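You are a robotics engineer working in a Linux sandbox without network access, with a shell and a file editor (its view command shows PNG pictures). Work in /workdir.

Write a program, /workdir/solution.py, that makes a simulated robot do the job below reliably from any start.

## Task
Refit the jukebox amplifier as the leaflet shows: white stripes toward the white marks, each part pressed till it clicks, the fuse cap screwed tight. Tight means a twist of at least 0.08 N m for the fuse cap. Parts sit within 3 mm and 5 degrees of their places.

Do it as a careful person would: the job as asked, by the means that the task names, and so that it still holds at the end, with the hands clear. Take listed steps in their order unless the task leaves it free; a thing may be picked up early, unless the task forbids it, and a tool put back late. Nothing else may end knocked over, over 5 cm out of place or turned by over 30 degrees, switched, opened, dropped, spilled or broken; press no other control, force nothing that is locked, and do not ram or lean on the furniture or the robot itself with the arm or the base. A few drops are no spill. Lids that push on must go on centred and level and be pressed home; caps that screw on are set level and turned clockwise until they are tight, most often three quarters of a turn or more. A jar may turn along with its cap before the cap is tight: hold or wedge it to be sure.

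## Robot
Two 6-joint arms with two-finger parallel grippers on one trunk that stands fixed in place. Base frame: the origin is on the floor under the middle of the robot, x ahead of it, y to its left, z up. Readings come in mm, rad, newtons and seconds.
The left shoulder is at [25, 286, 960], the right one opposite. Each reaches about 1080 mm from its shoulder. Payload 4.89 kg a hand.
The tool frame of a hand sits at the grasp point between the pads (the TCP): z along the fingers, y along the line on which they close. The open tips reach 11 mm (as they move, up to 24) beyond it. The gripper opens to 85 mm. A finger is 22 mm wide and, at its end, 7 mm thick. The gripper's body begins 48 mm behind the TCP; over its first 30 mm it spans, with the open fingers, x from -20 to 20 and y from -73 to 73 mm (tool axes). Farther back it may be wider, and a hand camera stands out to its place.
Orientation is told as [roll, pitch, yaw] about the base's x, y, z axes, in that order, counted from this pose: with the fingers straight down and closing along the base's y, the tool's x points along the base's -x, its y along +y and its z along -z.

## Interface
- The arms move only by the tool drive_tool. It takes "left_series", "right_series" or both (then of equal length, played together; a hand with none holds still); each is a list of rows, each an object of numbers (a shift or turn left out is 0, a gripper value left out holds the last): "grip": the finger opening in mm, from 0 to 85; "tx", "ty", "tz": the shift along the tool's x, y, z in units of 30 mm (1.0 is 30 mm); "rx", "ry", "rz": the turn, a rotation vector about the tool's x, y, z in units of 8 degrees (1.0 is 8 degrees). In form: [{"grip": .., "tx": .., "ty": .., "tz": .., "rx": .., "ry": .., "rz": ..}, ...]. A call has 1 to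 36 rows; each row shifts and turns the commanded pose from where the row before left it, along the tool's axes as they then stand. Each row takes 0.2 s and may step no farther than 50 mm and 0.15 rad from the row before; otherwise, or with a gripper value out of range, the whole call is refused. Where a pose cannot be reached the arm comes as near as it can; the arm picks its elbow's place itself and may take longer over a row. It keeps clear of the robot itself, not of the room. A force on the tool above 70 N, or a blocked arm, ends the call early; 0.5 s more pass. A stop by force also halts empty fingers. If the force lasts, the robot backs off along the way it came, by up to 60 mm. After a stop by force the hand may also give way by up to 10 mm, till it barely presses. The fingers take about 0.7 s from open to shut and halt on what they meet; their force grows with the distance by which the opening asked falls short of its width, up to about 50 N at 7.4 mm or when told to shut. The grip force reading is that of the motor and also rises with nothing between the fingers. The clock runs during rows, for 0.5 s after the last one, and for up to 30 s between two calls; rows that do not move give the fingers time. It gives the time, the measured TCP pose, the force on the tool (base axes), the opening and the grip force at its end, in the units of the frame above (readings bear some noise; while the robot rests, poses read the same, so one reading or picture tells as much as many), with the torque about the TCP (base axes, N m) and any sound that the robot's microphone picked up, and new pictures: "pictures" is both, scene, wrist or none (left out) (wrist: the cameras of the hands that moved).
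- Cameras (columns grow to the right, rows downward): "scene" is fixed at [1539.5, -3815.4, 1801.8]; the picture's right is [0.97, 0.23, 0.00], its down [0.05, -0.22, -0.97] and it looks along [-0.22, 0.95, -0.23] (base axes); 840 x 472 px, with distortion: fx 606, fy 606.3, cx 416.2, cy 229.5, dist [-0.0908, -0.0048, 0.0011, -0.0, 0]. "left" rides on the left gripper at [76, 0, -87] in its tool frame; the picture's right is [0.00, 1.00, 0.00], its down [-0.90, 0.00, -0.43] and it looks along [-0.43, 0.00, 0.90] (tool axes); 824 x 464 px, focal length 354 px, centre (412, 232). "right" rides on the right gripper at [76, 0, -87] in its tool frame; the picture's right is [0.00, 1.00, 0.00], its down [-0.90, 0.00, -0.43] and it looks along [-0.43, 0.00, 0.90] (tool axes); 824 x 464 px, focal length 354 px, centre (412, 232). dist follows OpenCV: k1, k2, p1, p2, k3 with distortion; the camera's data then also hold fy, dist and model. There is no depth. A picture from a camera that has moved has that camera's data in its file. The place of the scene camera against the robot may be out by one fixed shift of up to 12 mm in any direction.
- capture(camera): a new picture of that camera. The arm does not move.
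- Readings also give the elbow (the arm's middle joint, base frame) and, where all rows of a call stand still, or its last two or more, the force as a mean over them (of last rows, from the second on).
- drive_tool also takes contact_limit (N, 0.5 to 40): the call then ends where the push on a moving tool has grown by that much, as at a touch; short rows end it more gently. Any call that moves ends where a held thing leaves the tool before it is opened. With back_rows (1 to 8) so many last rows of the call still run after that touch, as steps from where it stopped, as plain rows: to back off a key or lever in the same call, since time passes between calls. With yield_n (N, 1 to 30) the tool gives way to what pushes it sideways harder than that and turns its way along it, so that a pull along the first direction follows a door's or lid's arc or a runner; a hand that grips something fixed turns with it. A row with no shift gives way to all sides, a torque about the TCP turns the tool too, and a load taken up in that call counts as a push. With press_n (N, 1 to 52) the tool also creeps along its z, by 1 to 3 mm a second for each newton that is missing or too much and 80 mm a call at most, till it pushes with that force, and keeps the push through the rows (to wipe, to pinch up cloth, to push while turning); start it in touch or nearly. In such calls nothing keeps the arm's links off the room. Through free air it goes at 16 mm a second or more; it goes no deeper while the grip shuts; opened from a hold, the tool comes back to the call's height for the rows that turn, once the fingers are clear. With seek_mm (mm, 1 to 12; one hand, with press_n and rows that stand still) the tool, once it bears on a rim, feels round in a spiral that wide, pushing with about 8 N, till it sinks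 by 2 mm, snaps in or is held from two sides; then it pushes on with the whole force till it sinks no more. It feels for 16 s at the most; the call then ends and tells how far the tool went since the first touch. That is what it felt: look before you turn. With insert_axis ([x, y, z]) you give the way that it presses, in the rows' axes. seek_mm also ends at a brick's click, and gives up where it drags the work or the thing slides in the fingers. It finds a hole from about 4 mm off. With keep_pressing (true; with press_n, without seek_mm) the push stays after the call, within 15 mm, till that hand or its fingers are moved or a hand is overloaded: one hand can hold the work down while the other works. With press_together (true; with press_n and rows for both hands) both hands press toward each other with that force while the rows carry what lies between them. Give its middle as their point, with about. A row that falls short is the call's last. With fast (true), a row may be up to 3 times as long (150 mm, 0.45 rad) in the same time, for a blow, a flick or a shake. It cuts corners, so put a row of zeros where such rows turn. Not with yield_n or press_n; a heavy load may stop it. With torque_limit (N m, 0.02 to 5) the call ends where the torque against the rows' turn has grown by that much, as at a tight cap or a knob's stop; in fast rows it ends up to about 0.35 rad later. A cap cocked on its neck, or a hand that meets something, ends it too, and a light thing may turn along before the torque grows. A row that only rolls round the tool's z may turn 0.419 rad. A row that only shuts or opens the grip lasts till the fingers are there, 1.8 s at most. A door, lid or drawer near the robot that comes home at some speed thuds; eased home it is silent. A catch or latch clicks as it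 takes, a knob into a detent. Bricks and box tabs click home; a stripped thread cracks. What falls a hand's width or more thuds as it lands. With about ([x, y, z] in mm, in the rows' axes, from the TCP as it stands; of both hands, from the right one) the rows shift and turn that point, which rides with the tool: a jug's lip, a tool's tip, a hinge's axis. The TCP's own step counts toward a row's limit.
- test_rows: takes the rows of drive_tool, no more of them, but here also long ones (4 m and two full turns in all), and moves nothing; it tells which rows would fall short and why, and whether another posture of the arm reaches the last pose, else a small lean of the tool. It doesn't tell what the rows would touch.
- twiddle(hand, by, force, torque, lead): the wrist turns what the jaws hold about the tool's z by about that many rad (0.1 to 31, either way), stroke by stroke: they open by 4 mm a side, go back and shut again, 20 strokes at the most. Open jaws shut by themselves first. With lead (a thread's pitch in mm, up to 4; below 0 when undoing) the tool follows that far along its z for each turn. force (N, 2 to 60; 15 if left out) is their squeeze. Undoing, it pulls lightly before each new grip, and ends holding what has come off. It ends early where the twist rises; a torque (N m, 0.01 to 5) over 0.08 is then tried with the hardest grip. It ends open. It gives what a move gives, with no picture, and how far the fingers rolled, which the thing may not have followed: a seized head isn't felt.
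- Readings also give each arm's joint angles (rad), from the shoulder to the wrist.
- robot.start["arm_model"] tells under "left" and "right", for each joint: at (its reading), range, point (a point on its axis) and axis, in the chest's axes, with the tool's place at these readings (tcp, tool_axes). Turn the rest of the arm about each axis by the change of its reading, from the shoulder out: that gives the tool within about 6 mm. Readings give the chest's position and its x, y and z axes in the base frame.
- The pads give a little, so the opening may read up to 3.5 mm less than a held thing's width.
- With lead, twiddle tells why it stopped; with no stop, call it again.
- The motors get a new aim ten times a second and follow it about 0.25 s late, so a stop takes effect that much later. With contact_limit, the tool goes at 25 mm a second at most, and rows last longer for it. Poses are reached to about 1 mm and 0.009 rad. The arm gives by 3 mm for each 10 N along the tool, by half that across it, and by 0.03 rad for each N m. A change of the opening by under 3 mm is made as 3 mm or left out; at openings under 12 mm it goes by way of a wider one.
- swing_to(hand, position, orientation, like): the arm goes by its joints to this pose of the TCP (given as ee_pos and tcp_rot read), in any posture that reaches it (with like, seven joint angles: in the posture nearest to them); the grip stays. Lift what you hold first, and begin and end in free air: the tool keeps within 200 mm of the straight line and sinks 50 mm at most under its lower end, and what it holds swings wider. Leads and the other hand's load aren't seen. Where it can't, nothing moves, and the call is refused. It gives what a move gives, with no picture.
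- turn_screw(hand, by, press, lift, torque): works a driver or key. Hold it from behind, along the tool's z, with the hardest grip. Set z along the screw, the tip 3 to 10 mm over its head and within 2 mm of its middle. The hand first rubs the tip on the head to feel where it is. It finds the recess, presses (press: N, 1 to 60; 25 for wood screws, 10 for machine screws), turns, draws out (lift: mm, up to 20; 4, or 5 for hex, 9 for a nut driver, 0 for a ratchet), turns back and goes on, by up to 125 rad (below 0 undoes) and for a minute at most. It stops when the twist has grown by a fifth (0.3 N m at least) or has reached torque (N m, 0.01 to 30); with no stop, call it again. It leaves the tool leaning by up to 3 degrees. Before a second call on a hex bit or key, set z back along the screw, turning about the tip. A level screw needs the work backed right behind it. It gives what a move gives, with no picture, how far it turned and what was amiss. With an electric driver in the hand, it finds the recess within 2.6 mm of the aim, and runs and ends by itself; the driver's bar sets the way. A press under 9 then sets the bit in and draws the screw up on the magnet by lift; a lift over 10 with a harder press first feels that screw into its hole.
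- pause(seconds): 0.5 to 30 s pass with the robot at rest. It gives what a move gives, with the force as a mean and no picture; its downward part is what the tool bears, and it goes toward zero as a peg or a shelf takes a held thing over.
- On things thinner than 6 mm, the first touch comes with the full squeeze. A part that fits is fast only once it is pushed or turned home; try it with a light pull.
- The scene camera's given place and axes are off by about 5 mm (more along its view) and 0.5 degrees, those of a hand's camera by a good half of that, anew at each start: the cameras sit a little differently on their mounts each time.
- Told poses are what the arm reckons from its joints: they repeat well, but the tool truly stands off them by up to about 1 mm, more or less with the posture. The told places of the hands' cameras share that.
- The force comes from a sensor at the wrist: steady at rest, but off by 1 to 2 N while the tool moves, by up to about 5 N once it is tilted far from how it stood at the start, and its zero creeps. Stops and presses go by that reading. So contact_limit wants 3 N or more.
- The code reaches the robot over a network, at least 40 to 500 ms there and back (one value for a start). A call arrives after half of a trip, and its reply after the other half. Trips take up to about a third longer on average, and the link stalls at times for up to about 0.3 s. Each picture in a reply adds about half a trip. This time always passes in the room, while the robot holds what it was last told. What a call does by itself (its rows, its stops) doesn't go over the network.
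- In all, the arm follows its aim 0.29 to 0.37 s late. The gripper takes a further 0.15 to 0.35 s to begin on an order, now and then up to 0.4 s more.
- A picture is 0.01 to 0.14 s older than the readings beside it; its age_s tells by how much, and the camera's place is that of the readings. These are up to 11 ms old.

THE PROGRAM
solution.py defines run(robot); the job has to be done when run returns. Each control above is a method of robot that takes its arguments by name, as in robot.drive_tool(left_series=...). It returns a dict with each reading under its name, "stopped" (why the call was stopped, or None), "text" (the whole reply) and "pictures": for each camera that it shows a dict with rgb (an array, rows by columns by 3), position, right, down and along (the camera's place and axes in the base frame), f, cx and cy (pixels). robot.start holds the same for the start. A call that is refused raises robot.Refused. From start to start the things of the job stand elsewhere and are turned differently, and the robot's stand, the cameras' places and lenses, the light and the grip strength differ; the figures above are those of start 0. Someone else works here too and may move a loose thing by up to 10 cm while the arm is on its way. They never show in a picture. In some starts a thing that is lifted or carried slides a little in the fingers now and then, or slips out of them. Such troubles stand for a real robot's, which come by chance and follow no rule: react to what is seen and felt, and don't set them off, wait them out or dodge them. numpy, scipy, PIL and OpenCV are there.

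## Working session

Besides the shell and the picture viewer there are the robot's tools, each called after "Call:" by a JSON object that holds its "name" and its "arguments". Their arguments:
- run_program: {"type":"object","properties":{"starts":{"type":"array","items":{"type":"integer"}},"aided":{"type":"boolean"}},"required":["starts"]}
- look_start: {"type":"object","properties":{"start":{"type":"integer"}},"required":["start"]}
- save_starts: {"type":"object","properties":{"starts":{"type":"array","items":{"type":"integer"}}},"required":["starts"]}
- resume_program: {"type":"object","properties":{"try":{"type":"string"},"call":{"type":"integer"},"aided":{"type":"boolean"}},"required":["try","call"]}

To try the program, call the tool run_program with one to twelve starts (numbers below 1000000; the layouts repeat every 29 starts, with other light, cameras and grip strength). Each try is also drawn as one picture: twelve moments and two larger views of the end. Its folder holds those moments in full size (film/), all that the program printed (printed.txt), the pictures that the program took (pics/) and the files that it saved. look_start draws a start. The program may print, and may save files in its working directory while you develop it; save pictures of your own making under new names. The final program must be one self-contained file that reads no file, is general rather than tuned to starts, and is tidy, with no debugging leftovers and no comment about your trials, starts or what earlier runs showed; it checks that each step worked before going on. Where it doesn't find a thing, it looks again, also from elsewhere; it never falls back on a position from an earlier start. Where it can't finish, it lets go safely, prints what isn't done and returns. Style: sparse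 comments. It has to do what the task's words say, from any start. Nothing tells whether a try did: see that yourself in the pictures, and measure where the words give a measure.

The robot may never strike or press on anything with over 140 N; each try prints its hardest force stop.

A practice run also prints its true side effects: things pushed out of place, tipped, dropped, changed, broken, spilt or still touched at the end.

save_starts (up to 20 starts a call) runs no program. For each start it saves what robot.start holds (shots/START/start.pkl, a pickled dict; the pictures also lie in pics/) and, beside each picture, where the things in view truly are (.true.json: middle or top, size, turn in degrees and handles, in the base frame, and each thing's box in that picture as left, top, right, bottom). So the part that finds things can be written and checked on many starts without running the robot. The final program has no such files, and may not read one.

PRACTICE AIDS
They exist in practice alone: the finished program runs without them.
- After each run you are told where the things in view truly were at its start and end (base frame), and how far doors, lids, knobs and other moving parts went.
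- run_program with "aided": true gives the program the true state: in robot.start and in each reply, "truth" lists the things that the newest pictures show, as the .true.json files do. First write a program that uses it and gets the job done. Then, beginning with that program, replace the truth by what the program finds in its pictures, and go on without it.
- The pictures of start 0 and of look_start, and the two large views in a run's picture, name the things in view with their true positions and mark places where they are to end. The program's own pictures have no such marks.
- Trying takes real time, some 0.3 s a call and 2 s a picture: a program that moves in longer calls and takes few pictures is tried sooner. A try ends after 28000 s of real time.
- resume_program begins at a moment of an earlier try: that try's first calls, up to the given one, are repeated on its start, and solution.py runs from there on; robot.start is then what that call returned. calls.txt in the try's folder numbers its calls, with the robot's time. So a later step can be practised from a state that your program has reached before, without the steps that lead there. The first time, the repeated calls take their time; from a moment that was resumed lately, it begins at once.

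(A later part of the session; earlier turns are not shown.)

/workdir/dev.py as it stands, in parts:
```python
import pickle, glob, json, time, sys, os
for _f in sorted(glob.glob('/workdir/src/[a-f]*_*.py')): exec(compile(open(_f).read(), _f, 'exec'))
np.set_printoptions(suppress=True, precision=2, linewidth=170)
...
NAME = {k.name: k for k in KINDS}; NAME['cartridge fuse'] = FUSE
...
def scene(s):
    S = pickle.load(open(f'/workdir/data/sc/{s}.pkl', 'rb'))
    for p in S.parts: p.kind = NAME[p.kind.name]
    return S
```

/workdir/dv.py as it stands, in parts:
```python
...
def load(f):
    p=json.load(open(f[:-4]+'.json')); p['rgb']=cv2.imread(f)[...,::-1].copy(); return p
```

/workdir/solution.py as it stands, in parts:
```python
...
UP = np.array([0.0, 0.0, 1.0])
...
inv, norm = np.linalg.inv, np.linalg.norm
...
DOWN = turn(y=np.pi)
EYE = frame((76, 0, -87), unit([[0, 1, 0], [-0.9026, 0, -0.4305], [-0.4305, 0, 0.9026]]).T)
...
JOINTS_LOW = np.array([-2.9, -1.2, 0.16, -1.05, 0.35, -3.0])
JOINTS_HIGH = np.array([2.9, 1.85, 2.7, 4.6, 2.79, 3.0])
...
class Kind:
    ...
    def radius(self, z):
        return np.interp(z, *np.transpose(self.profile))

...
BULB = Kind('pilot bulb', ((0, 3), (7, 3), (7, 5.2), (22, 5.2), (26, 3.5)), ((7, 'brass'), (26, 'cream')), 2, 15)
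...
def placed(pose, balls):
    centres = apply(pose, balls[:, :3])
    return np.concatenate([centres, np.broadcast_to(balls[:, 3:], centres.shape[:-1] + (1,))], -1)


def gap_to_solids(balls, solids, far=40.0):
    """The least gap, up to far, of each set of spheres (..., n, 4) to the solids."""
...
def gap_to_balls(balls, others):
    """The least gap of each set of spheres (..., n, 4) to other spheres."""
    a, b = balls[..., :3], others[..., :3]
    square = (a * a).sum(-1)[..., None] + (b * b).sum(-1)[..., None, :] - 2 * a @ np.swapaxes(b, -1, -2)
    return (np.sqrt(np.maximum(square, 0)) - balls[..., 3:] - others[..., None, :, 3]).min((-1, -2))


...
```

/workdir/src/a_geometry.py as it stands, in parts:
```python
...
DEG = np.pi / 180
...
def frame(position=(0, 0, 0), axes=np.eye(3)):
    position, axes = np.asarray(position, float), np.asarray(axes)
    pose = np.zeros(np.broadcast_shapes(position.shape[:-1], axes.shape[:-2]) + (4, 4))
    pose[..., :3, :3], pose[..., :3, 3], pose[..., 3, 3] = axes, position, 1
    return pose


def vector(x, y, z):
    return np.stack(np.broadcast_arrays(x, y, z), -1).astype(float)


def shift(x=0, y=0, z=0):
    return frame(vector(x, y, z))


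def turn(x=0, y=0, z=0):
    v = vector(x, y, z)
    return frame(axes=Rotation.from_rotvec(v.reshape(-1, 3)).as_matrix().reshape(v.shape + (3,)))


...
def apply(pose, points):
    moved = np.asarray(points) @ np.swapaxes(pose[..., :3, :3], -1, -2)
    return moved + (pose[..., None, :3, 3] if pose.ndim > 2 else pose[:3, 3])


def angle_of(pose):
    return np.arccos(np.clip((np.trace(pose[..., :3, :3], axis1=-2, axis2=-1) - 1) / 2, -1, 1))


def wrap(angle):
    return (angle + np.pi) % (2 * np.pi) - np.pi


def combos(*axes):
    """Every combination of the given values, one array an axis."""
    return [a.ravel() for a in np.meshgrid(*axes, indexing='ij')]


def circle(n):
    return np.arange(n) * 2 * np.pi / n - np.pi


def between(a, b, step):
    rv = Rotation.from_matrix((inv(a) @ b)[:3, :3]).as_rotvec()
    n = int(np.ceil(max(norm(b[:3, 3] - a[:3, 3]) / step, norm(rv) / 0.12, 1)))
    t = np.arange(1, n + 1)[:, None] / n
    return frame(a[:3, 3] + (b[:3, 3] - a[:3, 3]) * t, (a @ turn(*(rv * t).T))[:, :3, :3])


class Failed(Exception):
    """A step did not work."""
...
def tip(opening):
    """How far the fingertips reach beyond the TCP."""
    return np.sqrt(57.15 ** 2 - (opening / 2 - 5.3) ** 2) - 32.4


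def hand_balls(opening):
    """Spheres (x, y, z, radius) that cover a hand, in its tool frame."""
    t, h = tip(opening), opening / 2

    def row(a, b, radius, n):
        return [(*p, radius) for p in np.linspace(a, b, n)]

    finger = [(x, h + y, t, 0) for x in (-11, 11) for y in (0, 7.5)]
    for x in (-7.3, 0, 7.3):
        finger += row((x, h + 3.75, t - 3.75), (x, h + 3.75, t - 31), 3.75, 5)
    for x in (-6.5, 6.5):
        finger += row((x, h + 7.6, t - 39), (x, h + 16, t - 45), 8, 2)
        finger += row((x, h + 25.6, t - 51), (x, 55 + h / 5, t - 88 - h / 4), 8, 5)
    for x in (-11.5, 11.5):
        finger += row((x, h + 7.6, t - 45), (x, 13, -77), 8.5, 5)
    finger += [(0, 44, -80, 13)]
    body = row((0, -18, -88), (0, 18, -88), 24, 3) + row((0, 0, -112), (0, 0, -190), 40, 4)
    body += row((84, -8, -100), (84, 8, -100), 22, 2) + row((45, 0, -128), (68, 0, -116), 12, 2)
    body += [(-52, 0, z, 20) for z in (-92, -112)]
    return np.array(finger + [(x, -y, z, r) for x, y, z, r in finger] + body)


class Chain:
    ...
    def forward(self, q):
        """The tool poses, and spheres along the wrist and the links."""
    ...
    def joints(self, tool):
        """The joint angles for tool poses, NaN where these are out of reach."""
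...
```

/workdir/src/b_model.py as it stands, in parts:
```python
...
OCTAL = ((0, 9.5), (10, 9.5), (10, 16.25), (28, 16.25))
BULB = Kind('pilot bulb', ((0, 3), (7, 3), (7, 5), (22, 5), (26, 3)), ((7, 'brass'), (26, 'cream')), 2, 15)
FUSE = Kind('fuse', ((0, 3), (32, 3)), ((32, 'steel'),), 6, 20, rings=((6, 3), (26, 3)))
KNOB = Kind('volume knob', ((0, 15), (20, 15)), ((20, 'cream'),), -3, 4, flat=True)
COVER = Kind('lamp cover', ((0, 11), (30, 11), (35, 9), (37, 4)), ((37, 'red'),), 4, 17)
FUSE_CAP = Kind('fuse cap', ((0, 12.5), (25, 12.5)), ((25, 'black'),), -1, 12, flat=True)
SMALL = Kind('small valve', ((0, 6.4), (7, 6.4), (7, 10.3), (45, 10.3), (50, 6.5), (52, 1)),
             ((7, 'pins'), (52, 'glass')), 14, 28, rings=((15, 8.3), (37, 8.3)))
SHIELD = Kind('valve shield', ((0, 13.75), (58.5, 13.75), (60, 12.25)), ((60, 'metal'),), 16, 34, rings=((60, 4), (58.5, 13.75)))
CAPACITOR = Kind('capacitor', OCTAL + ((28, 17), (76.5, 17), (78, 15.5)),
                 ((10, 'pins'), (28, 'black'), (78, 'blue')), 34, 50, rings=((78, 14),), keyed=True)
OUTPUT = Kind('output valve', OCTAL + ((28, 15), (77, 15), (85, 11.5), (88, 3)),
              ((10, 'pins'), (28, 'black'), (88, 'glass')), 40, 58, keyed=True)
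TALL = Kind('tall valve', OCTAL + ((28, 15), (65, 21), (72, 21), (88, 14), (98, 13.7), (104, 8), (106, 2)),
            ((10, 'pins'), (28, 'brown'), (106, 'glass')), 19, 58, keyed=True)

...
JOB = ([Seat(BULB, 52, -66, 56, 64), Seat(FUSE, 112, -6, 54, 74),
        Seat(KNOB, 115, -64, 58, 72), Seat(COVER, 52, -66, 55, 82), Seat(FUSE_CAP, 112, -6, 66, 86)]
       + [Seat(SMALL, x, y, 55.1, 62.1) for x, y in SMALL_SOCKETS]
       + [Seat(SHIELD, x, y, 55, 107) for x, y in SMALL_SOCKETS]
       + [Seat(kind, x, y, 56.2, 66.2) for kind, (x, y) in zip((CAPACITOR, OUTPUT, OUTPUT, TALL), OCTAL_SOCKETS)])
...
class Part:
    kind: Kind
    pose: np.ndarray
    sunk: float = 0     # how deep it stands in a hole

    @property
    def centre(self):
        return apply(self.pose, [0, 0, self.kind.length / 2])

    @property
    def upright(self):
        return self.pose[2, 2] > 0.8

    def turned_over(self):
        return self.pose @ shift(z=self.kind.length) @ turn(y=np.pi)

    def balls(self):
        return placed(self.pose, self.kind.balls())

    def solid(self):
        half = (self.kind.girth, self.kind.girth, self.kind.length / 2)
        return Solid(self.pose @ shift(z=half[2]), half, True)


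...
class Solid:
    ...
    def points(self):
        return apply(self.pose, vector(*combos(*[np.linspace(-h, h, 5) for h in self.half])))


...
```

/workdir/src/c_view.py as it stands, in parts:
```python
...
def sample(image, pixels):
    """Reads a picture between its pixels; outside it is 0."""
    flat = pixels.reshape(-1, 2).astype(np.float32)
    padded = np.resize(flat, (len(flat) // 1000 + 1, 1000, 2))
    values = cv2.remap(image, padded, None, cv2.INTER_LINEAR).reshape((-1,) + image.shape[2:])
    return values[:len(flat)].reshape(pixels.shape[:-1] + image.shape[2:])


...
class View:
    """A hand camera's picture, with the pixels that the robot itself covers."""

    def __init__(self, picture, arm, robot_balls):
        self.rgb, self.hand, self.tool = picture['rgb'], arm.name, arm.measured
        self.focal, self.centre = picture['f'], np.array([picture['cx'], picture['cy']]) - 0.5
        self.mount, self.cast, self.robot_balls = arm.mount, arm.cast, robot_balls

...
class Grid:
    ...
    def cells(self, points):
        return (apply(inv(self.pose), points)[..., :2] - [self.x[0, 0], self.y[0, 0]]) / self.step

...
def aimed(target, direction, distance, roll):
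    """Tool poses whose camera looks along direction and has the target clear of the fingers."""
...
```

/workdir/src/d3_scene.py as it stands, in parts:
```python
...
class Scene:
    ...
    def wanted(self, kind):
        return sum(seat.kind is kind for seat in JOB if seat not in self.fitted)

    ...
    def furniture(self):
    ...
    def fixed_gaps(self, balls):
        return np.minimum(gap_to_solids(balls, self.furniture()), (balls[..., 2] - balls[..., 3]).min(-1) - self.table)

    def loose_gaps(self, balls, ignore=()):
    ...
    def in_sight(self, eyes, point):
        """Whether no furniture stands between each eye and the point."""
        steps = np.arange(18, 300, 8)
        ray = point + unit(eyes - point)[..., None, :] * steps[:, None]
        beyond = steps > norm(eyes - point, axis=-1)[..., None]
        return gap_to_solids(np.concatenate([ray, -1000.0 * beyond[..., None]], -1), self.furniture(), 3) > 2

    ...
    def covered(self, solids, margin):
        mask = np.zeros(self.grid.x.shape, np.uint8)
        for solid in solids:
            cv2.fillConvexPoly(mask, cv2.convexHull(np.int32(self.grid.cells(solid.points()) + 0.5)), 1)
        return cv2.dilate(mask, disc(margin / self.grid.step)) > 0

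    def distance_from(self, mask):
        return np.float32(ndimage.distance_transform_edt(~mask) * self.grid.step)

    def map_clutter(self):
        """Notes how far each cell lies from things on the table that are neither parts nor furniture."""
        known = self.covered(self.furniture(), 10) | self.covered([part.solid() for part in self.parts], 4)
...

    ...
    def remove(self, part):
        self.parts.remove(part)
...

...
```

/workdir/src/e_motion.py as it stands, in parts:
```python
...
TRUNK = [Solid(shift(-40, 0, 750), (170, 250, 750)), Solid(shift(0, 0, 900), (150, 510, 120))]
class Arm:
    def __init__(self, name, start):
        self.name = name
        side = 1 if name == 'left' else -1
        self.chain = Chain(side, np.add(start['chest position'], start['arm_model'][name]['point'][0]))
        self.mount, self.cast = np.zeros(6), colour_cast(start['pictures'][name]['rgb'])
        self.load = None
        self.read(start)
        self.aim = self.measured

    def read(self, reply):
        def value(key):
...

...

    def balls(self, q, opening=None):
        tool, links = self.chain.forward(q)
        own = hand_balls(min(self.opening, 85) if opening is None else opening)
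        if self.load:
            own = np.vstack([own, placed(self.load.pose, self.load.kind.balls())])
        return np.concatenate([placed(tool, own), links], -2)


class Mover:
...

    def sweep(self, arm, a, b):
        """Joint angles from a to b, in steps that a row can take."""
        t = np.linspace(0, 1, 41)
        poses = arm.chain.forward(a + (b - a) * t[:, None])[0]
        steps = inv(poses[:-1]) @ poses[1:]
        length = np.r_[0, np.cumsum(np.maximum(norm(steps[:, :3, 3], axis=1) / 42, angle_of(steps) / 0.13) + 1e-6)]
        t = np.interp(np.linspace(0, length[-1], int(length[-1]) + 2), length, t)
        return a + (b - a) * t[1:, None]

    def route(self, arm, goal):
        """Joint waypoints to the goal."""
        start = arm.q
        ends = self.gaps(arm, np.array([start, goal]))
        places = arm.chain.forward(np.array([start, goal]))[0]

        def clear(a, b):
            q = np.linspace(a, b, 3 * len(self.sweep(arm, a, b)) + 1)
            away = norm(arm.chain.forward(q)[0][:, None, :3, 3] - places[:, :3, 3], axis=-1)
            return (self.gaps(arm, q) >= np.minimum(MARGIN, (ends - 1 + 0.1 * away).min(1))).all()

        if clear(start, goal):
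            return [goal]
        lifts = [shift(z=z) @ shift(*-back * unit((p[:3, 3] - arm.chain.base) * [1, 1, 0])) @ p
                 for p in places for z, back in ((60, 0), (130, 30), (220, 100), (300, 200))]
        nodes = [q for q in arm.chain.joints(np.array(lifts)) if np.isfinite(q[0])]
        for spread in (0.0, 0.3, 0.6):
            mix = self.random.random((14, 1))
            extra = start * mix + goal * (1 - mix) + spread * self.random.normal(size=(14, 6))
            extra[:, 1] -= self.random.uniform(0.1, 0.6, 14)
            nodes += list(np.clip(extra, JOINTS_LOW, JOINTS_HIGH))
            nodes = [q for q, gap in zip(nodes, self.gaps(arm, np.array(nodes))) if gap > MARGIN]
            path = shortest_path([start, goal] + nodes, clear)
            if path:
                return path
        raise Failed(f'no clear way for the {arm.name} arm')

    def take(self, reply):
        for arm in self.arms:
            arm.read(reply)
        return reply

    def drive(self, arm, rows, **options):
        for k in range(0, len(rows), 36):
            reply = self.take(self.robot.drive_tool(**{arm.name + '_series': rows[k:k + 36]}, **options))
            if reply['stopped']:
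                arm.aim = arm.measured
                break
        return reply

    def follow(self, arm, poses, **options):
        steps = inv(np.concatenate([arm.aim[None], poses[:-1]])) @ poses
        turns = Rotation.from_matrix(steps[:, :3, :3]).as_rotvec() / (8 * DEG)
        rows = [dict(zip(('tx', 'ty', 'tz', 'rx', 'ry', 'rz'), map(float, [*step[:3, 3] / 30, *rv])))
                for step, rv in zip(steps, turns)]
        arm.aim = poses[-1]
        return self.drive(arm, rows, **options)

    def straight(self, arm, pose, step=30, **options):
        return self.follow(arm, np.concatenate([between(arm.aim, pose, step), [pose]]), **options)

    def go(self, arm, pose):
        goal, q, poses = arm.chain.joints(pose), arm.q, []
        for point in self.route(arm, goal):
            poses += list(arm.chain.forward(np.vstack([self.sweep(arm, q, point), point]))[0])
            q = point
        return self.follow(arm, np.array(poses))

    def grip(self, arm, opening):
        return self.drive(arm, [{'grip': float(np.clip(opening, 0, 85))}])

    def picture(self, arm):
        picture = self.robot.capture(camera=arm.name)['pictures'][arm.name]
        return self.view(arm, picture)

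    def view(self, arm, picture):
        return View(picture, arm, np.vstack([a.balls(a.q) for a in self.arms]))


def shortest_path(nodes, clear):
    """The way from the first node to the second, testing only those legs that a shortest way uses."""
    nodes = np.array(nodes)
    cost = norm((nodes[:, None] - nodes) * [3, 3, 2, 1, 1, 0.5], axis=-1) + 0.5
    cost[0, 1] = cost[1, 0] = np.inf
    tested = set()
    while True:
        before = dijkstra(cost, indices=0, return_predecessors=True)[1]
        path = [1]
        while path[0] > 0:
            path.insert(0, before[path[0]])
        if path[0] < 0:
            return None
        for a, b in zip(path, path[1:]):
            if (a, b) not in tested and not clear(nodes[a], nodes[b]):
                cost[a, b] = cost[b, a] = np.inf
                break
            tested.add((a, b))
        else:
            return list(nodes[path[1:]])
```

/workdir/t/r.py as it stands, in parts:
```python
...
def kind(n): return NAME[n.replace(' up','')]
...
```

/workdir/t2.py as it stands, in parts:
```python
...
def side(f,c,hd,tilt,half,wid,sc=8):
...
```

View /workdir/view/m.png

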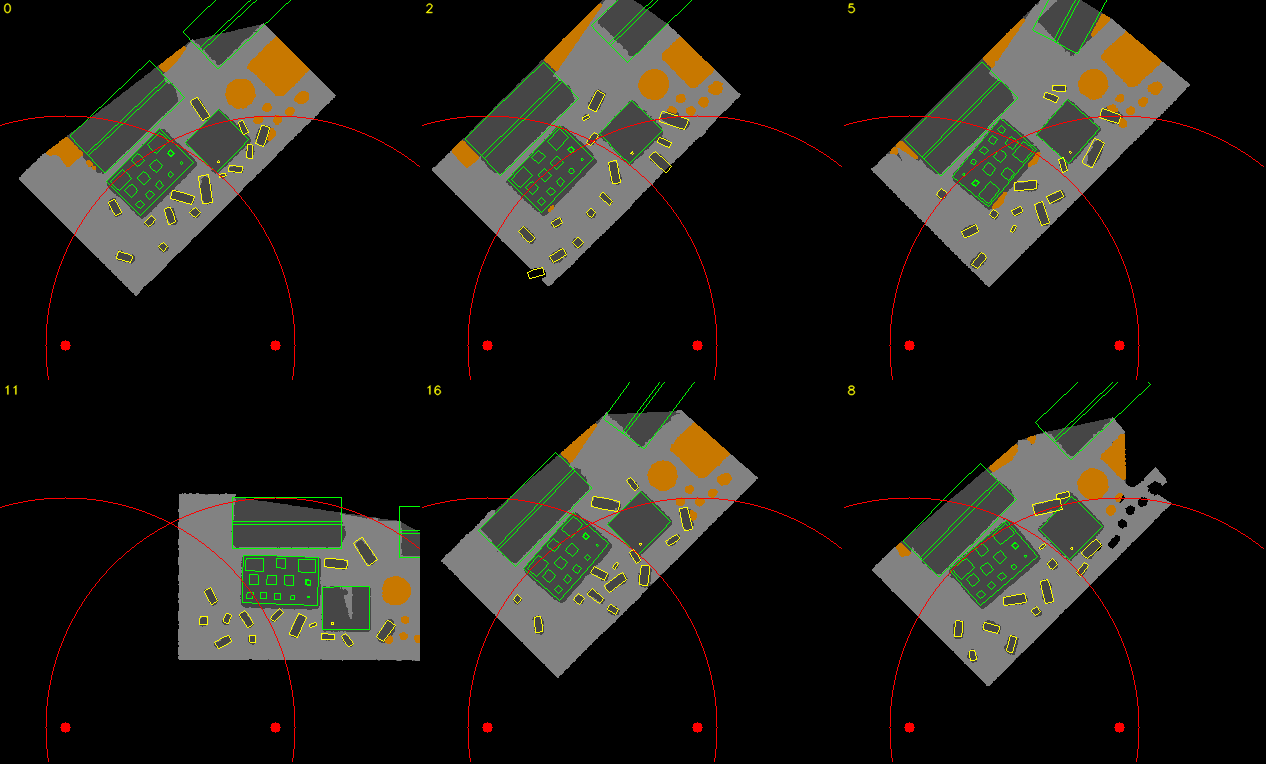

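```bash
cd /workdir
python - <<'EOF'
import re
p='src/e_motion.py'; s=open(p).read()
a=s.index('    def balls(self, q, opening=None):'); b=s.index('    def sweep(self')
s=s[:a]+'''    def balls(self, q, opening=None, loaded=True):
        tool, links = self.chain.forward(q)
        own = hand_balls(min(self.opening, 85) if opening is None else opening)
        if self.load and loaded:
            own = np.vstack([own, self.load.balls()])
        return np.concatenate([placed(tool, own), links], -2)

    def reaches(self, paths):
        """Joint angles along paths (n, k, 4, 4), and which paths the arm can follow."""
        q = self.chain.joints(paths)
        return q, np.isfinite(q).all((1, 2)) & (np.abs(np.diff(q, axis=1)) < 0.7).all((1, 2))


class Mover:
    """Plans and makes moves that keep clear of the scene."""

    def __init__(self, robot, scene):
        self.robot, self.scene = robot, scene
        self.arms = [Arm(name, robot.start) for name in ('left', 'right')]
        self.random = np.random.default_rng(0)
        self.clicks = 0

    def other(self, arm):
        return self.arms[arm is self.arms[0]]

    def gaps(self, balls, ignore=(), nudge_by=0):
        """How far an arm's spheres are from all but the other arm."""
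        return np.min([self.scene.fixed_gaps(balls), self.scene.loose_gaps(balls, ignore) + nudge_by,
                       gap_to_solids(balls[..., :-2, :], TRUNK)], axis=0)

    def gaps_on_way(self, arm, q):
        balls, other = arm.balls(q), self.other(arm)
        return np.minimum(self.gaps(balls), gap_to_balls(balls, other.balls(other.q)))

'''+s[b:]
s=s.replace("ends = self.gaps(arm, np.array([start, goal]))","ends = self.gaps_on_way(arm, np.array([start, goal]))").replace("(self.gaps(arm, q) >=","(self.gaps_on_way(arm, q) >=").replace("self.gaps(arm, np.array(nodes))","self.gaps_on_way(arm, np.array(nodes))")
open(p,'w').write(s)
p='src/a_geometry.py'; s=open(p).read()
s=s.replace("    return np.array(finger + [(x, -y, z, r) for x, y, z, r in finger] + body)","    return np.array(finger + [(x, -y, z, r) for x, y, z, r in finger] + [(*p, r + 3) for *p, r in body])")
s=s.replace("def hand_balls(opening):","@cache\ndef hand_balls(opening):")
open(p,'w').write(s)
EOF
cat > src/f_plans.py <<'EOF'
# ---------------------------------------------------------------- planning grasps

BACK_OFF = 55   # from where a hand comes straight at a part


@dataclass
class Grasps:
    """Ways to hold a part."""
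    pose: np.ndarray    # of the tool, in the part's frame
    width: np.ndarray
    cost: np.ndarray

    def __getitem__(self, index):
        return Grasps(self.pose[index], self.width[index], self.cost[index])

    def __add__(self, other):
        return Grasps(*(np.concatenate(pair) for pair in zip(vars(self).values(), vars(other).values())))

    def rolled(self, angles, costs=0):
        i, k = combos(np.arange(len(self.cost)), np.arange(len(angles)))
        return Grasps(turn(z=np.asarray(angles)[k]) @ self.pose[i], self.width[i], self.cost[i] + (costs + 0 * angles)[k])

    def hands(self, extra):
        """The spheres of the hands in the part's frame, opened by extra beyond the width."""
        own = np.array([hand_balls(min(round(width + extra), 85)) for width in self.width])
        return np.concatenate([apply(self.pose, own[..., :3]), own[..., 3:]], -1)


@cache
def grasps(kind, pitches, end):
    """Grasps across a part's axis from its +x side; at pitch 0 the hand comes from the top, at 180 from the foot.

    Those that keep to the given end, 'top' or 'foot', and leave the other one free cost the least.
    """
    pitch, s, dip = (a[:, None] for a in combos(np.radians(pitches), np.arange(-12, kind.length + 13), (3, 5, 8, 11)))
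    sin, cos, z = np.sin(pitch), np.cos(pitch), np.arange(0.25, kind.length, 0.5)
    beyond = (dip - 11 * np.abs(cos)) / np.maximum(sin, 0.01)
    behind = (z - s) * cos + beyond
    inside = np.minimum(11 - np.abs((z - s) * sin), np.minimum(behind, 37 - behind))
    width = 2 * (kind.radius(z) * (inside > -1.5)).max(1)
    touch = (inside > 0) & (2 * kind.radius(z) > width[:, None] - 0.6) & (z > kind.pins) & (z > 7 * (kind is BULB))
    contact = touch.sum(1) / 2
    pose = shift(z=s[:, 0]) @ turn(y=np.pi + pitch[:, 0]) @ shift(z=beyond[:, 0] - tip(width))

    corners = apply(pose, vector(np.array([-11, 11]), 0, tip(width)[:, None]))[..., 2]
    if end == 'top':
        spare = corners.min(1) - kind.split
    else:
        spare = kind.split - corners.max(1)
    cost = (np.maximum(12 - contact, 0) / 6 + (11 - dip[:, 0]) / 12
            + np.abs(spare - 1.5) / 20 + np.clip(1 - spare, 0, 6) / 2)
    found = Grasps(pose, width, cost)[(contact >= 3.5) & (np.abs(beyond[:, 0]) < 16)]
    palm = found.hands(0)[:, -14:]
    found = found[gap_to_balls(palm, kind.balls()) > 2]
    return found + Grasps(found.pose @ turn(z=np.pi), found.width, found.cost)


def end_to_end(kind):
    """Grasps of a lying part by its two ends, from its +x side."""
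    lean, aside, dip, roll = combos(np.arange(-45, 46, 15) * DEG, (-6, -3, 0, 3, 6), (1, 4, 8), (0, np.pi))
    pose = (shift(y=aside, z=kind.length / 2) @ turn(z=lean) @ turn(y=-np.pi / 2) @ turn(z=np.pi / 2 + roll)
            @ shift(z=dip - tip(min(kind.length, 85))))
    return Grasps(pose, 0 * lean + kind.length, 6 + np.abs(aside) / 6 + np.abs(lean) - dip / 8)[:len(pose) * (kind.length < 72)]


def cheapest(costs, test, limit=4000, batch=40):
    """Yields the indices that pass a test, the cheapest first."""
    order = np.argsort(costs, kind='stable')[:min(np.isfinite(costs).sum(), limit)]
    for k in range(0, len(order), batch):
        yield from order[k:k + batch][test(order[k:k + batch])]
EOF
sed -i 's/src\/\[a-f\]\*_\*.py/src\/[a-w]*_*.py/' dev.py; grep -n glob dev.py | head -3; grep -n "side_grip\|top_grip" src/*.py
```

```text
1:import pickle, glob, json, time, sys, os
2:for _f in sorted(glob.glob('/workdir/src/[a-w]*_*.py')): exec(compile(open(_f).read(), _f, 'exec'))
src/b_model.py:9:    side_grip: float    # z at the middle of fingers that take it from the side
src/b_model.py:10:    top_grip: float     # z at the tips of fingers that take it from the top
```

```bash
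cd /workdir && python - <<'EOF'
p='src/b_model.py'; s=open(p).read()
s=s.replace("""    side_grip: float    # z at the middle of fingers that take it from the side
    top_grip: float     # z at the tips of fingers that take it from the top
""","""    split: float        # z that parts the hand at its foot from the hand at its top
""")
for a,b in (("'cream')), 2, 15)","'cream')), 14)"),("'steel'),), 6, 20,","'steel'),), 21,"),("'cream'),), -3, 4,","'cream'),), 3,"),("'red'),), 4, 17)","'red'),), 15)"),("'black'),), -1, 12,","'black'),), 10,"),("'glass')), 14, 28,","'glass')), 26,"),("'metal'),), 16, 34,","'metal'),), 30,"),("'blue')), 34, 50,","'blue')), 48,"),("'glass')), 40, 58,","'glass')), 54,"),("'glass')), 19, 58,","'glass')), 56,")):
    assert a in s,a; s=s.replace(a,b)
s=s.replace("    sunk: float = 0     # how deep it stands in a hole\n","    sunk: float = 0     # how deep it stands in a hole\n    stripe_seen: bool = False\n")
open(p,'w').write(s)
p='src/e_motion.py'; s=open(p).read()
a=s.index('    def take(self, reply):'); b=s.index('def shortest_path')
s=s[:a]+'''    def take(self, reply):
        for arm in self.arms:
            arm.read(reply)
        self.clicks += any(word in str(reply.get('heard')) for word in ('snap', 'click'))
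        return reply

    def drive(self, arm, rows, **options):
        """Plays rows, and tells whether they ran to their end."""
        for k in range(0, len(rows), 36):
            stopped = self.take(self.robot.drive_tool(**{arm.name + '_series': rows[k:k + 36]}, **options))['stopped']
            if stopped:
                arm.aim = arm.measured
                break
        if arm.load and arm.opening < arm.held_width - 5:
            arm.load = None
            raise Failed('the part slipped out')
        return not stopped

    def follow(self, arm, poses, **options):
        steps = inv(np.concatenate([arm.aim[None], poses[:-1]])) @ poses
        turns = Rotation.from_matrix(steps[:, :3, :3]).as_rotvec() / (8 * DEG)
        rows = [dict(zip(('tx', 'ty', 'tz', 'rx', 'ry', 'rz'), map(float, [*step[:3, 3] / 30, *rv])))
                for step, rv in zip(steps, turns)]
        arm.aim = poses[-1]
        return self.drive(arm, rows, **options)

    def straight(self, arm, pose, step=20, **options):
        return self.follow(arm, np.concatenate([between(arm.aim, pose, step), [pose]]), **options)

    def go(self, arm, pose):
        """Moves through free air, sending the other arm aside if that has nothing to do there."""
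        goal, other = arm.chain.joints(pose), self.other(arm)
        way = self.route(arm, goal)
        if not way and not other.load and not other.parked:
            self.park(other)
            way = self.route(arm, goal)
        if not way:
            raise Failed(f'no clear way for the {arm.name} arm')
        legs = [self.sweep(arm, a, b) for a, b in zip([arm.q] + way, way)]
        arm.parked = False
        self.follow(arm, arm.chain.forward(np.vstack([np.vstack([leg, leg[-1]]) for leg in legs]))[0])
        if norm(arm.measured[:3, 3] - pose[:3, 3]) > 4 or angle_of(inv(pose) @ arm.measured) > 0.04:
            arm.aim = arm.measured
            raise Failed(f'the {arm.name} arm was held up')

    def park(self, arm):
        if not arm.parked:
            arm.parked = True
            self.go(arm, shift(400, arm.chain.side * 560, self.scene.table + 380) @ DOWN)
            arm.parked = True

    def grip(self, arm, opening):
        self.drive(arm, [{'grip': float(np.clip(opening, 0, 85))}])

    def picture(self, arm):
        return self.view(arm, self.robot.capture(camera=arm.name)['pictures'][arm.name])

    def view(self, arm, picture):
        return View(picture, arm, self.arms)


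'''+s[b:]
s=s.replace("        raise Failed(f'no clear way for the {arm.name} arm')\n\n    def take","        return None\n\n    def take")
s=s.replace('"""Joint waypoints to the goal."""','"""Joint waypoints to the goal, or None."""')
s=s.replace("        places = arm.chain.forward(np.array([start, goal]))[0]\n","        places = arm.chain.forward(np.array([start, goal]))[0]\n        if not ends[1] > -1:\n            return None\n")
s=s.replace("        self.load = None\n","        self.load, self.held_width, self.parked = None, 0, False\n")
s=s.replace("own = hand_balls(min(self.opening, 85) if opening is None else opening)","own = hand_balls(min(round(self.opening if opening is None else opening), 85))")
open(p,'w').write(s)
p='src/c_view.py'; s=open(p).read()
s=s.replace("""    def __init__(self, picture, arm, robot_balls):
        self.rgb, self.hand, self.tool = picture['rgb'], arm.name, arm.measured
""","""    def __init__(self, picture, arm, arms):
        self.rgb, self.hand, self.tool = picture['rgb'], arm.name, arm.measured
        self.tools = {a.name: a.measured for a in arms}
""").replace("self.mount, self.cast, self.robot_balls = arm.mount, arm.cast, robot_balls","self.mount, self.cast = arm.mount, arm.cast\n        self.robot_balls = np.vstack([a.balls(a.q, loaded=False) for a in arms])")
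open(p,'w').write(s)
EOF
cat > src/f_plans.py <<'EOF'
# ---------------------------------------------------------------- planning grasps and poses

BACK_OFF = 55   # from where a hand comes straight at a part
LIFT = 35
PLAY = 16       # by how much the fingers open beyond a part's width


@dataclass
class Grasps:
    """Ways to hold a part."""
    pose: np.ndarray    # of the tool, in the part's frame
    width: np.ndarray
    cost: np.ndarray

    def __len__(self):
        return len(self.cost)

    def __getitem__(self, index):
        return Grasps(self.pose[index], self.width[index], self.cost[index])

    def __add__(self, other):
        return Grasps(*(np.concatenate(pair) for pair in zip(vars(self).values(), vars(other).values())))

    def rolled(self, angles, costs=0):
        i, k = combos(np.arange(len(self)), np.arange(len(angles)))
        return Grasps(turn(z=angles)[k] @ self.pose[i], self.width[i], self.cost[i] + (costs + 0 * angles)[k])

    def hands(self, play, back=0):
        """The spheres of the hands in the part's frame, opened by play and drawn back."""
        own = np.array([hand_balls(min(round(width + play), 85)) for width in self.width])
        return np.concatenate([apply(self.pose @ shift(z=-back), own[..., :3]), own[..., 3:]], -1)


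@cache
def grasps(kind, end, pitches):
    """Grasps from a part's +x side. At pitch 0 the hand comes from the given end, and those that keep to it cost least."""
    pitch, s, dip = (a[:, None] for a in combos(np.radians(pitches), np.arange(-12, kind.length + 13), (3, 5, 8, 11)))
    slant = pitch if end == 'top' else np.pi - pitch
    sin, cos, z = np.sin(slant), np.cos(slant), np.arange(0.25, kind.length, 0.5)
    beyond = (dip - 11 * np.abs(cos)) / np.maximum(sin, 0.01)
    behind = (z - s) * cos + beyond
    on_pad = np.minimum(11 - np.abs((z - s) * sin), np.minimum(behind, 37 - behind))
    width = 2 * (kind.radius(z) * (on_pad > -1.5)).max(1, keepdims=True)
    contact = ((on_pad > 0) & (2 * kind.radius(z) > np.maximum(width - 0.6, 1.4 * kind.girth))).sum(1) / 2
    pitch, s, dip, slant, beyond, width = (a[:, 0] for a in (pitch, s, dip, slant, beyond, width))
    pose = shift(z=s) @ turn(y=np.pi + slant) @ shift(z=beyond - tip(width))

    corners = apply(pose, vector(np.array([-11, 11]), 0, tip(width)[:, None]))[..., 2] - kind.split
    spare = corners.min(1) if end == 'top' else -corners.max(1)
    cost = np.maximum(12 - contact, 0) / 6 + (11 - dip) / 12 + np.abs(spare - 1.5) / 20 + np.clip(1 - spare, 0, 8) / 2
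    cost += np.interp(pitch / DEG, (0, 16, 45, 70, 90, 135), (0, 3, 0.2, 0, 0.2, 4))
    found = Grasps(pose, width, cost)[(contact >= 3.5) & (np.abs(beyond) < 16)]
    found = found[gap_to_balls(found.hands(0)[:, -14:], kind.balls()) > 2]
    return found + Grasps(found.pose @ turn(z=np.pi), found.width, found.cost)


def top_grasps(kind):
    sets = [grasps(kind, 'top', (pitch,)) for pitch in (0, 8, 16)]
    best = [found[found.cost < found.cost.min() + 0.8] for found in sets]
    return best[0][:len(best[0]) // 2] + best[1] + best[2]


def end_to_end(kind):
    """Grasps of a short part by its two ends, from its +x side."""
    lean, aside, dip, roll = combos(np.arange(-45, 46, 9) * DEG, (-6, -3, 0, 3, 6), (0, 3, 6, 9), (0, np.pi))
    pose = (shift(y=aside, z=kind.length / 2) @ turn(z=lean) @ turn(y=-np.pi / 2) @ turn(z=np.pi / 2 + roll)
            @ shift(z=dip - tip(min(kind.length, 85))))
    found = Grasps(pose, 0 * lean + kind.length, 8 + np.abs(aside) / 6 + np.abs(lean) - dip / 8)
    return found[found.width < 72]


def cheapest(costs, test, limit=3000):
    """Yields the indices that pass a test, the cheapest first."""
    order = np.argsort(costs, kind='stable')[:min(np.isfinite(costs).sum(), limit)]
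    for k in range(0, len(order), 50):
        yield from order[k:k + 50][test(order[k:k + 50])]


def strain(q):
    """A cost for postures near the arm's limits."""
    return (np.maximum(0.4 - np.minimum(q - JOINTS_LOW, JOINTS_HIGH - q), 0) * [2, 2, 1, 2, 2, 1]).sum(-1)


class Planner(Mover):
    """Chooses where to look from, and how and where to hold things."""

    def travel(self, arm, q):
        return 0.1 * norm((q - arm.q) * [2, 2, 2, 1, 1, 0.5], axis=-1) + strain(q)

    def lookout(self, arm, target, along, distance, roll):
        """The cost and the tool pose of the view that comes nearest to the one asked."""
        tilt, azimuth, rolls, far = combos(np.arange(1, 62, 10) * DEG, circle(12), circle(16), (1, 1.15, 1.4))
        ray = vector(np.sin(tilt) * np.cos(azimuth), np.sin(tilt) * np.sin(azimuth), -np.cos(tilt))
        poses = aimed(target, ray, distance * far, rolls)
        q = arm.chain.joints(poses)
        cost = 3 * norm(ray - along, axis=1) + 2 * (far - 1) + self.travel(arm, q)
        if roll is not None:
            cost += np.abs(wrap(rolls - roll))

        def good(i):
            seen = self.scene.grid is None or self.scene.in_sight((poses[i] @ EYE)[:, :3, 3], target)
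            return seen & (self.gaps(arm.balls(q[i], 85)) > 20)

        return next(((cost[i], poses[i]) for i in cheapest(cost, good)), (np.inf, None))

    def seating_paths(self, arm, seat, tools):
        """Joint angles over a seat and at it, and whether the arm gets there."""
        return arm.reaches(shift(z=np.array([seat.mouth - seat.z + 15, 0, -12])) @ tools[:, None])

    def seatable(self, arm, seat, any_roll=True):
        """The grasps from which an arm can fit a part."""
        base, rolls = top_grasps(seat.kind), circle(24)
        if seat.kind is FUSE_CAP:
            base = base[base.pose[:, 2, 2] < -0.999]
        found, home = base.rolled(rolls), self.scene.chassis @ seat.pose()
        q, good = self.seating_paths(arm, seat, home @ found.pose)
        good &= (q[:, 0, 2] > JOINTS_LOW[2] + 0.1) & (np.abs(q[:, 0, 5]) < JOINTS_HIGH[5] - 0.2)
        if good.any():
            links = arm.chain.forward(q[good, 1])[1]
            hands = placed(home, found[good].hands(8).reshape(-1, 4)).reshape(len(links), -1, 4)
            good[good] = self.gaps(np.concatenate([hands, links], 1)) > 1.4
        return base[good.reshape(len(base), -1).any(1)].rolled(rolls) if any_roll else found[good]

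    def seating(self, arm, seat):
        """The tool pose that has the arm's load at home, or None."""
        yaws = circle(72)[[36]] if arm.load.stripe_seen else circle(72)
        tools = self.scene.chassis @ seat.pose() @ turn(z=yaws) @ inv(arm.load.pose)
        q, good = self.seating_paths(arm, seat, tools)
        good &= tools[:, 2, 2] < -np.cos((4 if seat.kind is FUSE_CAP else 22) * DEG)
        if not good.any():
            return None
        gaps = self.gaps(arm.balls(q[good, 1], arm.held_width + 8, loaded=False))
        cost = self.travel(arm, q[good, 0]) - np.minimum(gaps, 12) / 8
        return tools[good][np.argmin(cost + 100 * (gaps < -0.5))] if gaps.max() > -0.5 else None

    def plan_pick(self, part, seatable):
        """The arm, the grasp and the fingers' play for picking up a part."""
        options = []
        for arm in self.arms:
            if part.upright:
                found = seatable[arm] + top_grasps(part.kind).rolled(circle(24), 5)
            else:
                end = 'foot' if len(seatable[self.other(arm)]) else 'top'
                up, leans = np.arctan2(part.pose[2, 1], part.pose[2, 0]), np.arange(-40, 41, 8) * DEG
                found = grasps(part.kind, end, (45, 60, 75, 90, 105, 120, 135)).rolled(up + leans, 2 * np.abs(leans))
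                found += end_to_end(part.kind).rolled(np.array([up]))
                found.cost += 2 * (end == 'top')
            options += [(cost, arm, *rest) for cost, *rest in self.picks(arm, part, found)]
        return min(options, key=lambda option: option[0], default=None)

    def picks(self, arm, part, found):
        """Yields the best of some grasps for wide fingers, for narrow ones, and for ones that push loose things aside."""
        tools = part.pose @ found.pose
        tips = vector([-11, 11, -11, 11], np.outer(found.width / 2 + 7.5, [-1, -1, 1, 1]), tip(found.width)[:, None])
        keep = apply(tools, tips)[..., 2].min(1) > self.scene.table + 1.5
        found, tools = found[keep], tools[keep, None]
        q, good = arm.reaches(np.concatenate([tools @ shift(z=np.array([-BACK_OFF, -15, 0])), shift(z=LIFT) @ tools], 1))
        cost = np.where(good, found.cost + self.travel(arm, q[:, 0]), np.inf)

        for play, margin, squeeze, extra in ((PLAY, 2, 0, 0), (8, 1.5, 0, 1), (6, 1, 4, 3), (6, 1, 12, 9)):
            def clear(i):
                hands = np.stack([found[i].hands(*way) for way in ((play, BACK_OFF), (play, 15), (play, 0))], 1)
                hands = placed(part.pose, hands.reshape(-1, 4)).reshape(hands.shape)
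                balls = np.concatenate([hands, arm.chain.forward(q[i, :3])[1]], 2)
                return (self.gaps(balls, [part], squeeze) > margin).all(1)

            for i in itertools.islice(cheapest(cost, clear, 1500), 1):
                yield cost[i] + extra, found[i], play
                if cost[i] < cost.min() + 1:
                    return

    def spots(self, count, low, high):
        """Random poses over the table, and costs that favour those low over its bare middle."""
        scene = self.scene
        inland = scene.distance_from(~scene.top)
        rows, columns = np.nonzero(inland > 30)
        k = self.random.integers(len(rows), size=count)
        cell, height = (rows[k], columns[k]), self.random.uniform(low, high, count)
        cost = height / 150 + np.maximum(120 - inland[cell], 0) / 80 + 1.0 * scene.covered(scene.furniture(), 30)[cell]
        axes = Rotation.from_quat(self.random.normal(size=(count, 4))).as_matrix()
        return frame(scene.grid.points()[cell] + height[:, None] * UP, axes), cost

    def room_between(self, giver, wanted):
        """The least gap between the hands while the other one takes the giver's load by each grasp."""
        held = Grasps(inv(giver.load.pose)[None], np.array([giver.held_width]), np.zeros(1))
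        pairs = [(wanted.hands(*way), held.hands(0)[0]) for way in ((PLAY, 15), (PLAY, 0), (0, 0))]
        pairs += [(wanted.hands(0), held.hands(10, back)[0]) for back in (0, 15)]
        return np.min([gap_to_balls(*pair) for pair in pairs], axis=0)

    def plan_hand_over(self, giver, wanted):
        """The giver's tool pose and the grasp by which the other hand takes its load, or None."""
        taker, held = self.other(giver), inv(giver.load.pose)
        crosswise = 0.3 * np.abs(wanted.pose[:, :3, 1] @ held[:3, 1])
        roomy = list(itertools.islice(cheapest(wanted.cost + crosswise, lambda i: self.room_between(giver, wanted[i]) > 2), 60))
        if not roomy:
            return None
        roomy = wanted[np.array(roomy)]
        roomy.cost -= np.minimum(self.room_between(giver, roomy), 8) / 8
        poses, cost = self.spots(60000, 50, 320)
        poses, grasp = poses @ shift(z=-giver.load.kind.length / 2), roomy[self.random.integers(len(roomy), size=len(cost))]
        keep = (np.maximum((poses @ held)[:, 2, 2], (poses @ grasp.pose)[:, 2, 2]) < 0.2)
        poses, grasp, cost = poses[keep], grasp[keep], cost[keep]
        way = shift(z=np.array([0, -BACK_OFF]))
        qg, good_giver = giver.reaches((poses @ held)[:, None] @ way)
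        qt, good_taker = taker.reaches((poses @ grasp.pose)[:, None] @ way)
        cost = np.where(good_giver & good_taker, cost + grasp.cost + self.travel(giver, qg[:, 0]) + strain(qt[:, 0]), np.inf)

        def clear(i):
            a, b = giver.balls(qg[i]), taker.balls(qt[i], roomy.width.max() + PLAY)
            apart = np.minimum(gap_to_balls(a[..., -15:, :], b), gap_to_balls(b[..., -15:, :], a))
            return (np.min([self.gaps(a), self.gaps(b), apart], axis=0) > 18).all(1)

        return next(((poses[i] @ held, grasp[i]) for i in cheapest(cost, clear)), None)

    def plan_showing(self, holder):
        """Poses for the holder and for the other hand, whose camera sees the load as the holder rolls it."""
        viewer = self.other(holder)
        poses, cost = self.spots(4000, 120, 330)
        q = holder.chain.joints(poses)
        q[:, 5] = 0 * q[:, 5] + holder.q[5]
        spun = np.repeat(q[:, None], 10, 1)
        spun[..., 5] = circle(10)
        cost = np.where(poses[:, 2, 2] < 0.1, cost + 3 * self.travel(holder, q), np.inf)
        azimuth, rise, roll = combos(circle(12), (5 * DEG, 20 * DEG), circle(12))
        for i in itertools.islice(cheapest(cost, lambda i: (self.gaps(holder.balls(spun[i])) > 15).all(1)), 30):
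            tool, swept = holder.chain.forward(q[i])[0], holder.balls(spun[i]).reshape(-1, 4)
            ray = -vector(np.cos(azimuth) * np.cos(rise), np.sin(azimuth) * np.cos(rise), np.sin(rise)) @ tool[:3, :3].T
            target = apply(tool @ holder.load.pose, [0, 0, 0.4 * holder.load.kind.length])
            views = aimed(target, ray, 155, roll)
            qv = viewer.chain.joints(views)

            def clear(k):
                balls = viewer.balls(qv[k], 85)
                return np.minimum(self.gaps(balls), gap_to_balls(balls, swept)) > 14

            for k in cheapest(np.where(ray[:, 2] < -0.5, ray[:, 2] + self.travel(viewer, qv), np.inf), clear):
                return tool, views[k]
        raise Failed('no place to look the part over')

    def plan_put_down(self, arm):
        """The tool pose that rests the load on bare table, in both arms' reach if it can be."""
        scene, load = self.scene, arm.load
        poses, cost = self.spots(30000, 0, 0)
        room = sample(scene.distance_from(~scene.bare), scene.grid.cells(poses[:, :3, 3])) - load.kind.length / 2
        far = np.max([norm((poses[:, :3, 3] - a.chain.base)[:, :2], axis=1) for a in self.arms], axis=0)
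        yaw, roll = self.random.uniform(-np.pi, np.pi, (2, len(cost)))
        off = self.random.choice([0, 0, 0, 0, -1, 1], len(cost)) * self.random.uniform(0, 1.2, len(cost))
        pitch = off + (0 if load.kind.flat else np.pi / 2)
        poses = frame(poses[:, :3, 3]) @ turn(z=yaw) @ turn(y=pitch) @ turn(z=roll) @ shift(z=-load.kind.length / 2)
        z, r = np.transpose(load.kind.profile)
        lowest = (poses[:, 2, 3, None] + z * np.cos(pitch)[:, None] - r * np.abs(np.sin(pitch))[:, None]).min(1)
        tools = shift(z=scene.table - lowest) @ poses @ inv(load.pose)
        q, good = arm.reaches(np.stack([shift(z=LIFT) @ tools, tools, tools @ shift(z=-BACK_OFF)], 1))
        cost += np.maximum(far - 800, 0) / 50 + np.maximum(50 - room, 0) / 20 + 8 * np.abs(off) + 2 * tools[:, 2, 2]
        cost = np.where(good & (room > 5) & (tools[:, 2, 2] < -0.6), cost + self.travel(arm, q[:, 0]), np.inf)

        def clear(i):
            return (self.gaps(arm.balls(q[i], min(arm.held_width + 12, 85), loaded=False)) > 0.5).all(1)

        return next((tools[i] for i in cheapest(cost, clear)), None)
EOF
cat > t/d.py <<'EOF'
from dev import *
GT=pickle.load(open('data/gt.pkl','rb'))
class R: pass
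def planner(s):
    r=R(); r.start=pickle.load(open(f'shots/{s}/start.pkl','rb')); S=scene(s)
    S.parts=[Part(NAME[g[0]],g[2]) for g in GT[s]]; S.top|=S.bare; S.map_clutter()
    return Planner(r,S),S
def desc(g):
    z=g.pose[:3,2]; return 'p%3.0f s%3.0f w%2.0f'%(np.arccos(-z[2])/DEG, apply(g.pose,[0,0,tip(g.width)])[2], g.width)
if __name__=='__main__':
  for s in map(int,sys.argv[1:]):
    P,S=planner(s); out=[]
    for seat in JOB:
        t0=time.time(); sb={a:P.seatable(a,seat) for a in P.arms}; t1=time.time()
        part=min([p for p in S.parts if p.kind is seat.kind],key=lambda p:p.centre[0]); o=P.plan_pick(part,sb); t2=time.time()
        line='%d %-12s %s'%(s,seat.kind.name,[len(v)//24 for v in sb.values()])
        S.remove(part)
        if o is None: print(line,'NO PICK',part.centre); S.fitted.append(seat); continue
        c,arm,g,play=o; line+=' %s c%.1f %s play%d'%(arm.name[0],c,desc(g),play)
        arm.q=arm.chain.joints(shift(z=LIFT)@part.pose@g.pose); arm.load=Part(part.kind,inv(g.pose)); arm.held_width=arm.opening=g.width
        for k in range(3):
            if P.seating(arm,seat) is not None: line+=' seat'; break
            ot=P.other(arm); h=P.plan_hand_over(arm,sb[ot]) if len(sb[ot]) else None
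            if h is None and len(sb[arm]): h=P.plan_hand_over(arm,grasps(part.kind,'foot',(45,60,75,90)).rolled(circle(8)))
            if h is None: line+=' RELAY %s'%(P.plan_put_down(arm) is not None); break
            line+=' > %s z%.0f'%(desc(h[1]),h[0][2,3]-730); ot.q=ot.chain.joints(h[0]@arm.load.pose@h[1].pose); ot.load=Part(part.kind,inv(h[1].pose)); ot.held_width=ot.opening=h[1].width; arm.load=None; arm=ot
        t3=time.time()
        try: a,b=P.plan_showing(arm); line+=' show z%.0f'%(a[2,3]-730)
        except Failed: line+=' NOSHOW'
        arm.load=None; S.fitted.append(seat)
        if len(sys.argv)==2 or 'RELAY' in line or 'NOSHOW' in line or c>4.5: print(line,' t %.1f %.1f %.1f %.1f'%(t1-t0,t2-t1,t3-t2,time.time()-t3))
EOF
./py t/d.py 0
```

```text
0 pilot bulb   [28, 28] r c2.1 p 90 s  2 w10 play16 > p  0 s 15 w10 z70 seat show z138  t 0.2 0.1 0.2 0.2
0 fuse         [39, 39] r c0.4 p  0 s 22 w 6 play16 seat show z129  t 0.2 0.1 0.0 0.2
0 volume knob  [45, 45] r c0.2 p  0 s  4 w30 play16 seat show z124  t 0.4 0.0 0.0 0.2
0 lamp cover   [41, 41] r c0.4 p105 s  2 w22 play16 > p  0 s 17 w22 z99 seat show z127  t 0.4 0.1 0.2 0.3
0 fuse cap     [7, 7] r c0.1 p  0 s 11 w25 play16 seat show z158  t 0.1 0.0 0.0 0.2
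0 small valve  [56, 56] r c0.5 p105 s 13 w21 play16 > p  0 s 29 w21 z108 seat show z124  t 0.4 0.1 0.2 0.2
0 small valve  [56, 56] r c0.4 p105 s 13 w21 play16 > p  0 s 29 w21 z100 seat show z132  t 0.5 0.0 0.2 0.2
0 small valve  [56, 56] r c3.2 p 90 s  4 w21 play8 > p  0 s 27 w21 z116 seat show z162  t 0.5 0.4 0.2 0.3
0 valve shield [106, 106] l c0.3 p120 s 19 w28 play16 > p  0 s 33 w28 z59 seat show z140  t 0.8 0.1 0.2 0.2
0 valve shield [106, 106] l c0.2 p105 s 18 w28 play16 > p  0 s 33 w28 z57 seat show z142  t 1.0 0.1 0.2 0.2
0 valve shield [106, 106] l c0.9 p 90 s 18 w28 play16 > p  0 s 35 w28 z93 seat show z141  t 1.1 0.2 0.2 0.2
0 capacitor    [106, 88] r c1.2 p105 s 15 w32 play16 > p  0 s 49 w34 z60 seat show z126  t 0.5 0.3 0.2 0.3
0 output valve [79, 79] r c0.3 p 90 s 41 w30 play16 > p  0 s 60 w30 z91 seat show z125  t 0.5 0.2 0.2 0.2
0 output valve [79, 79] r c2.1 p 75 s 42 w30 play16 > p  0 s 66 w30 z84 seat show z171  t 0.6 0.1 0.5 0.2
0 tall valve   [52, 52] l c1.3 p105 s 26 w33 play16 > p  0 s 59 w42 z54 seat show z135  t 0.4 0.1 0.2 0.4
```

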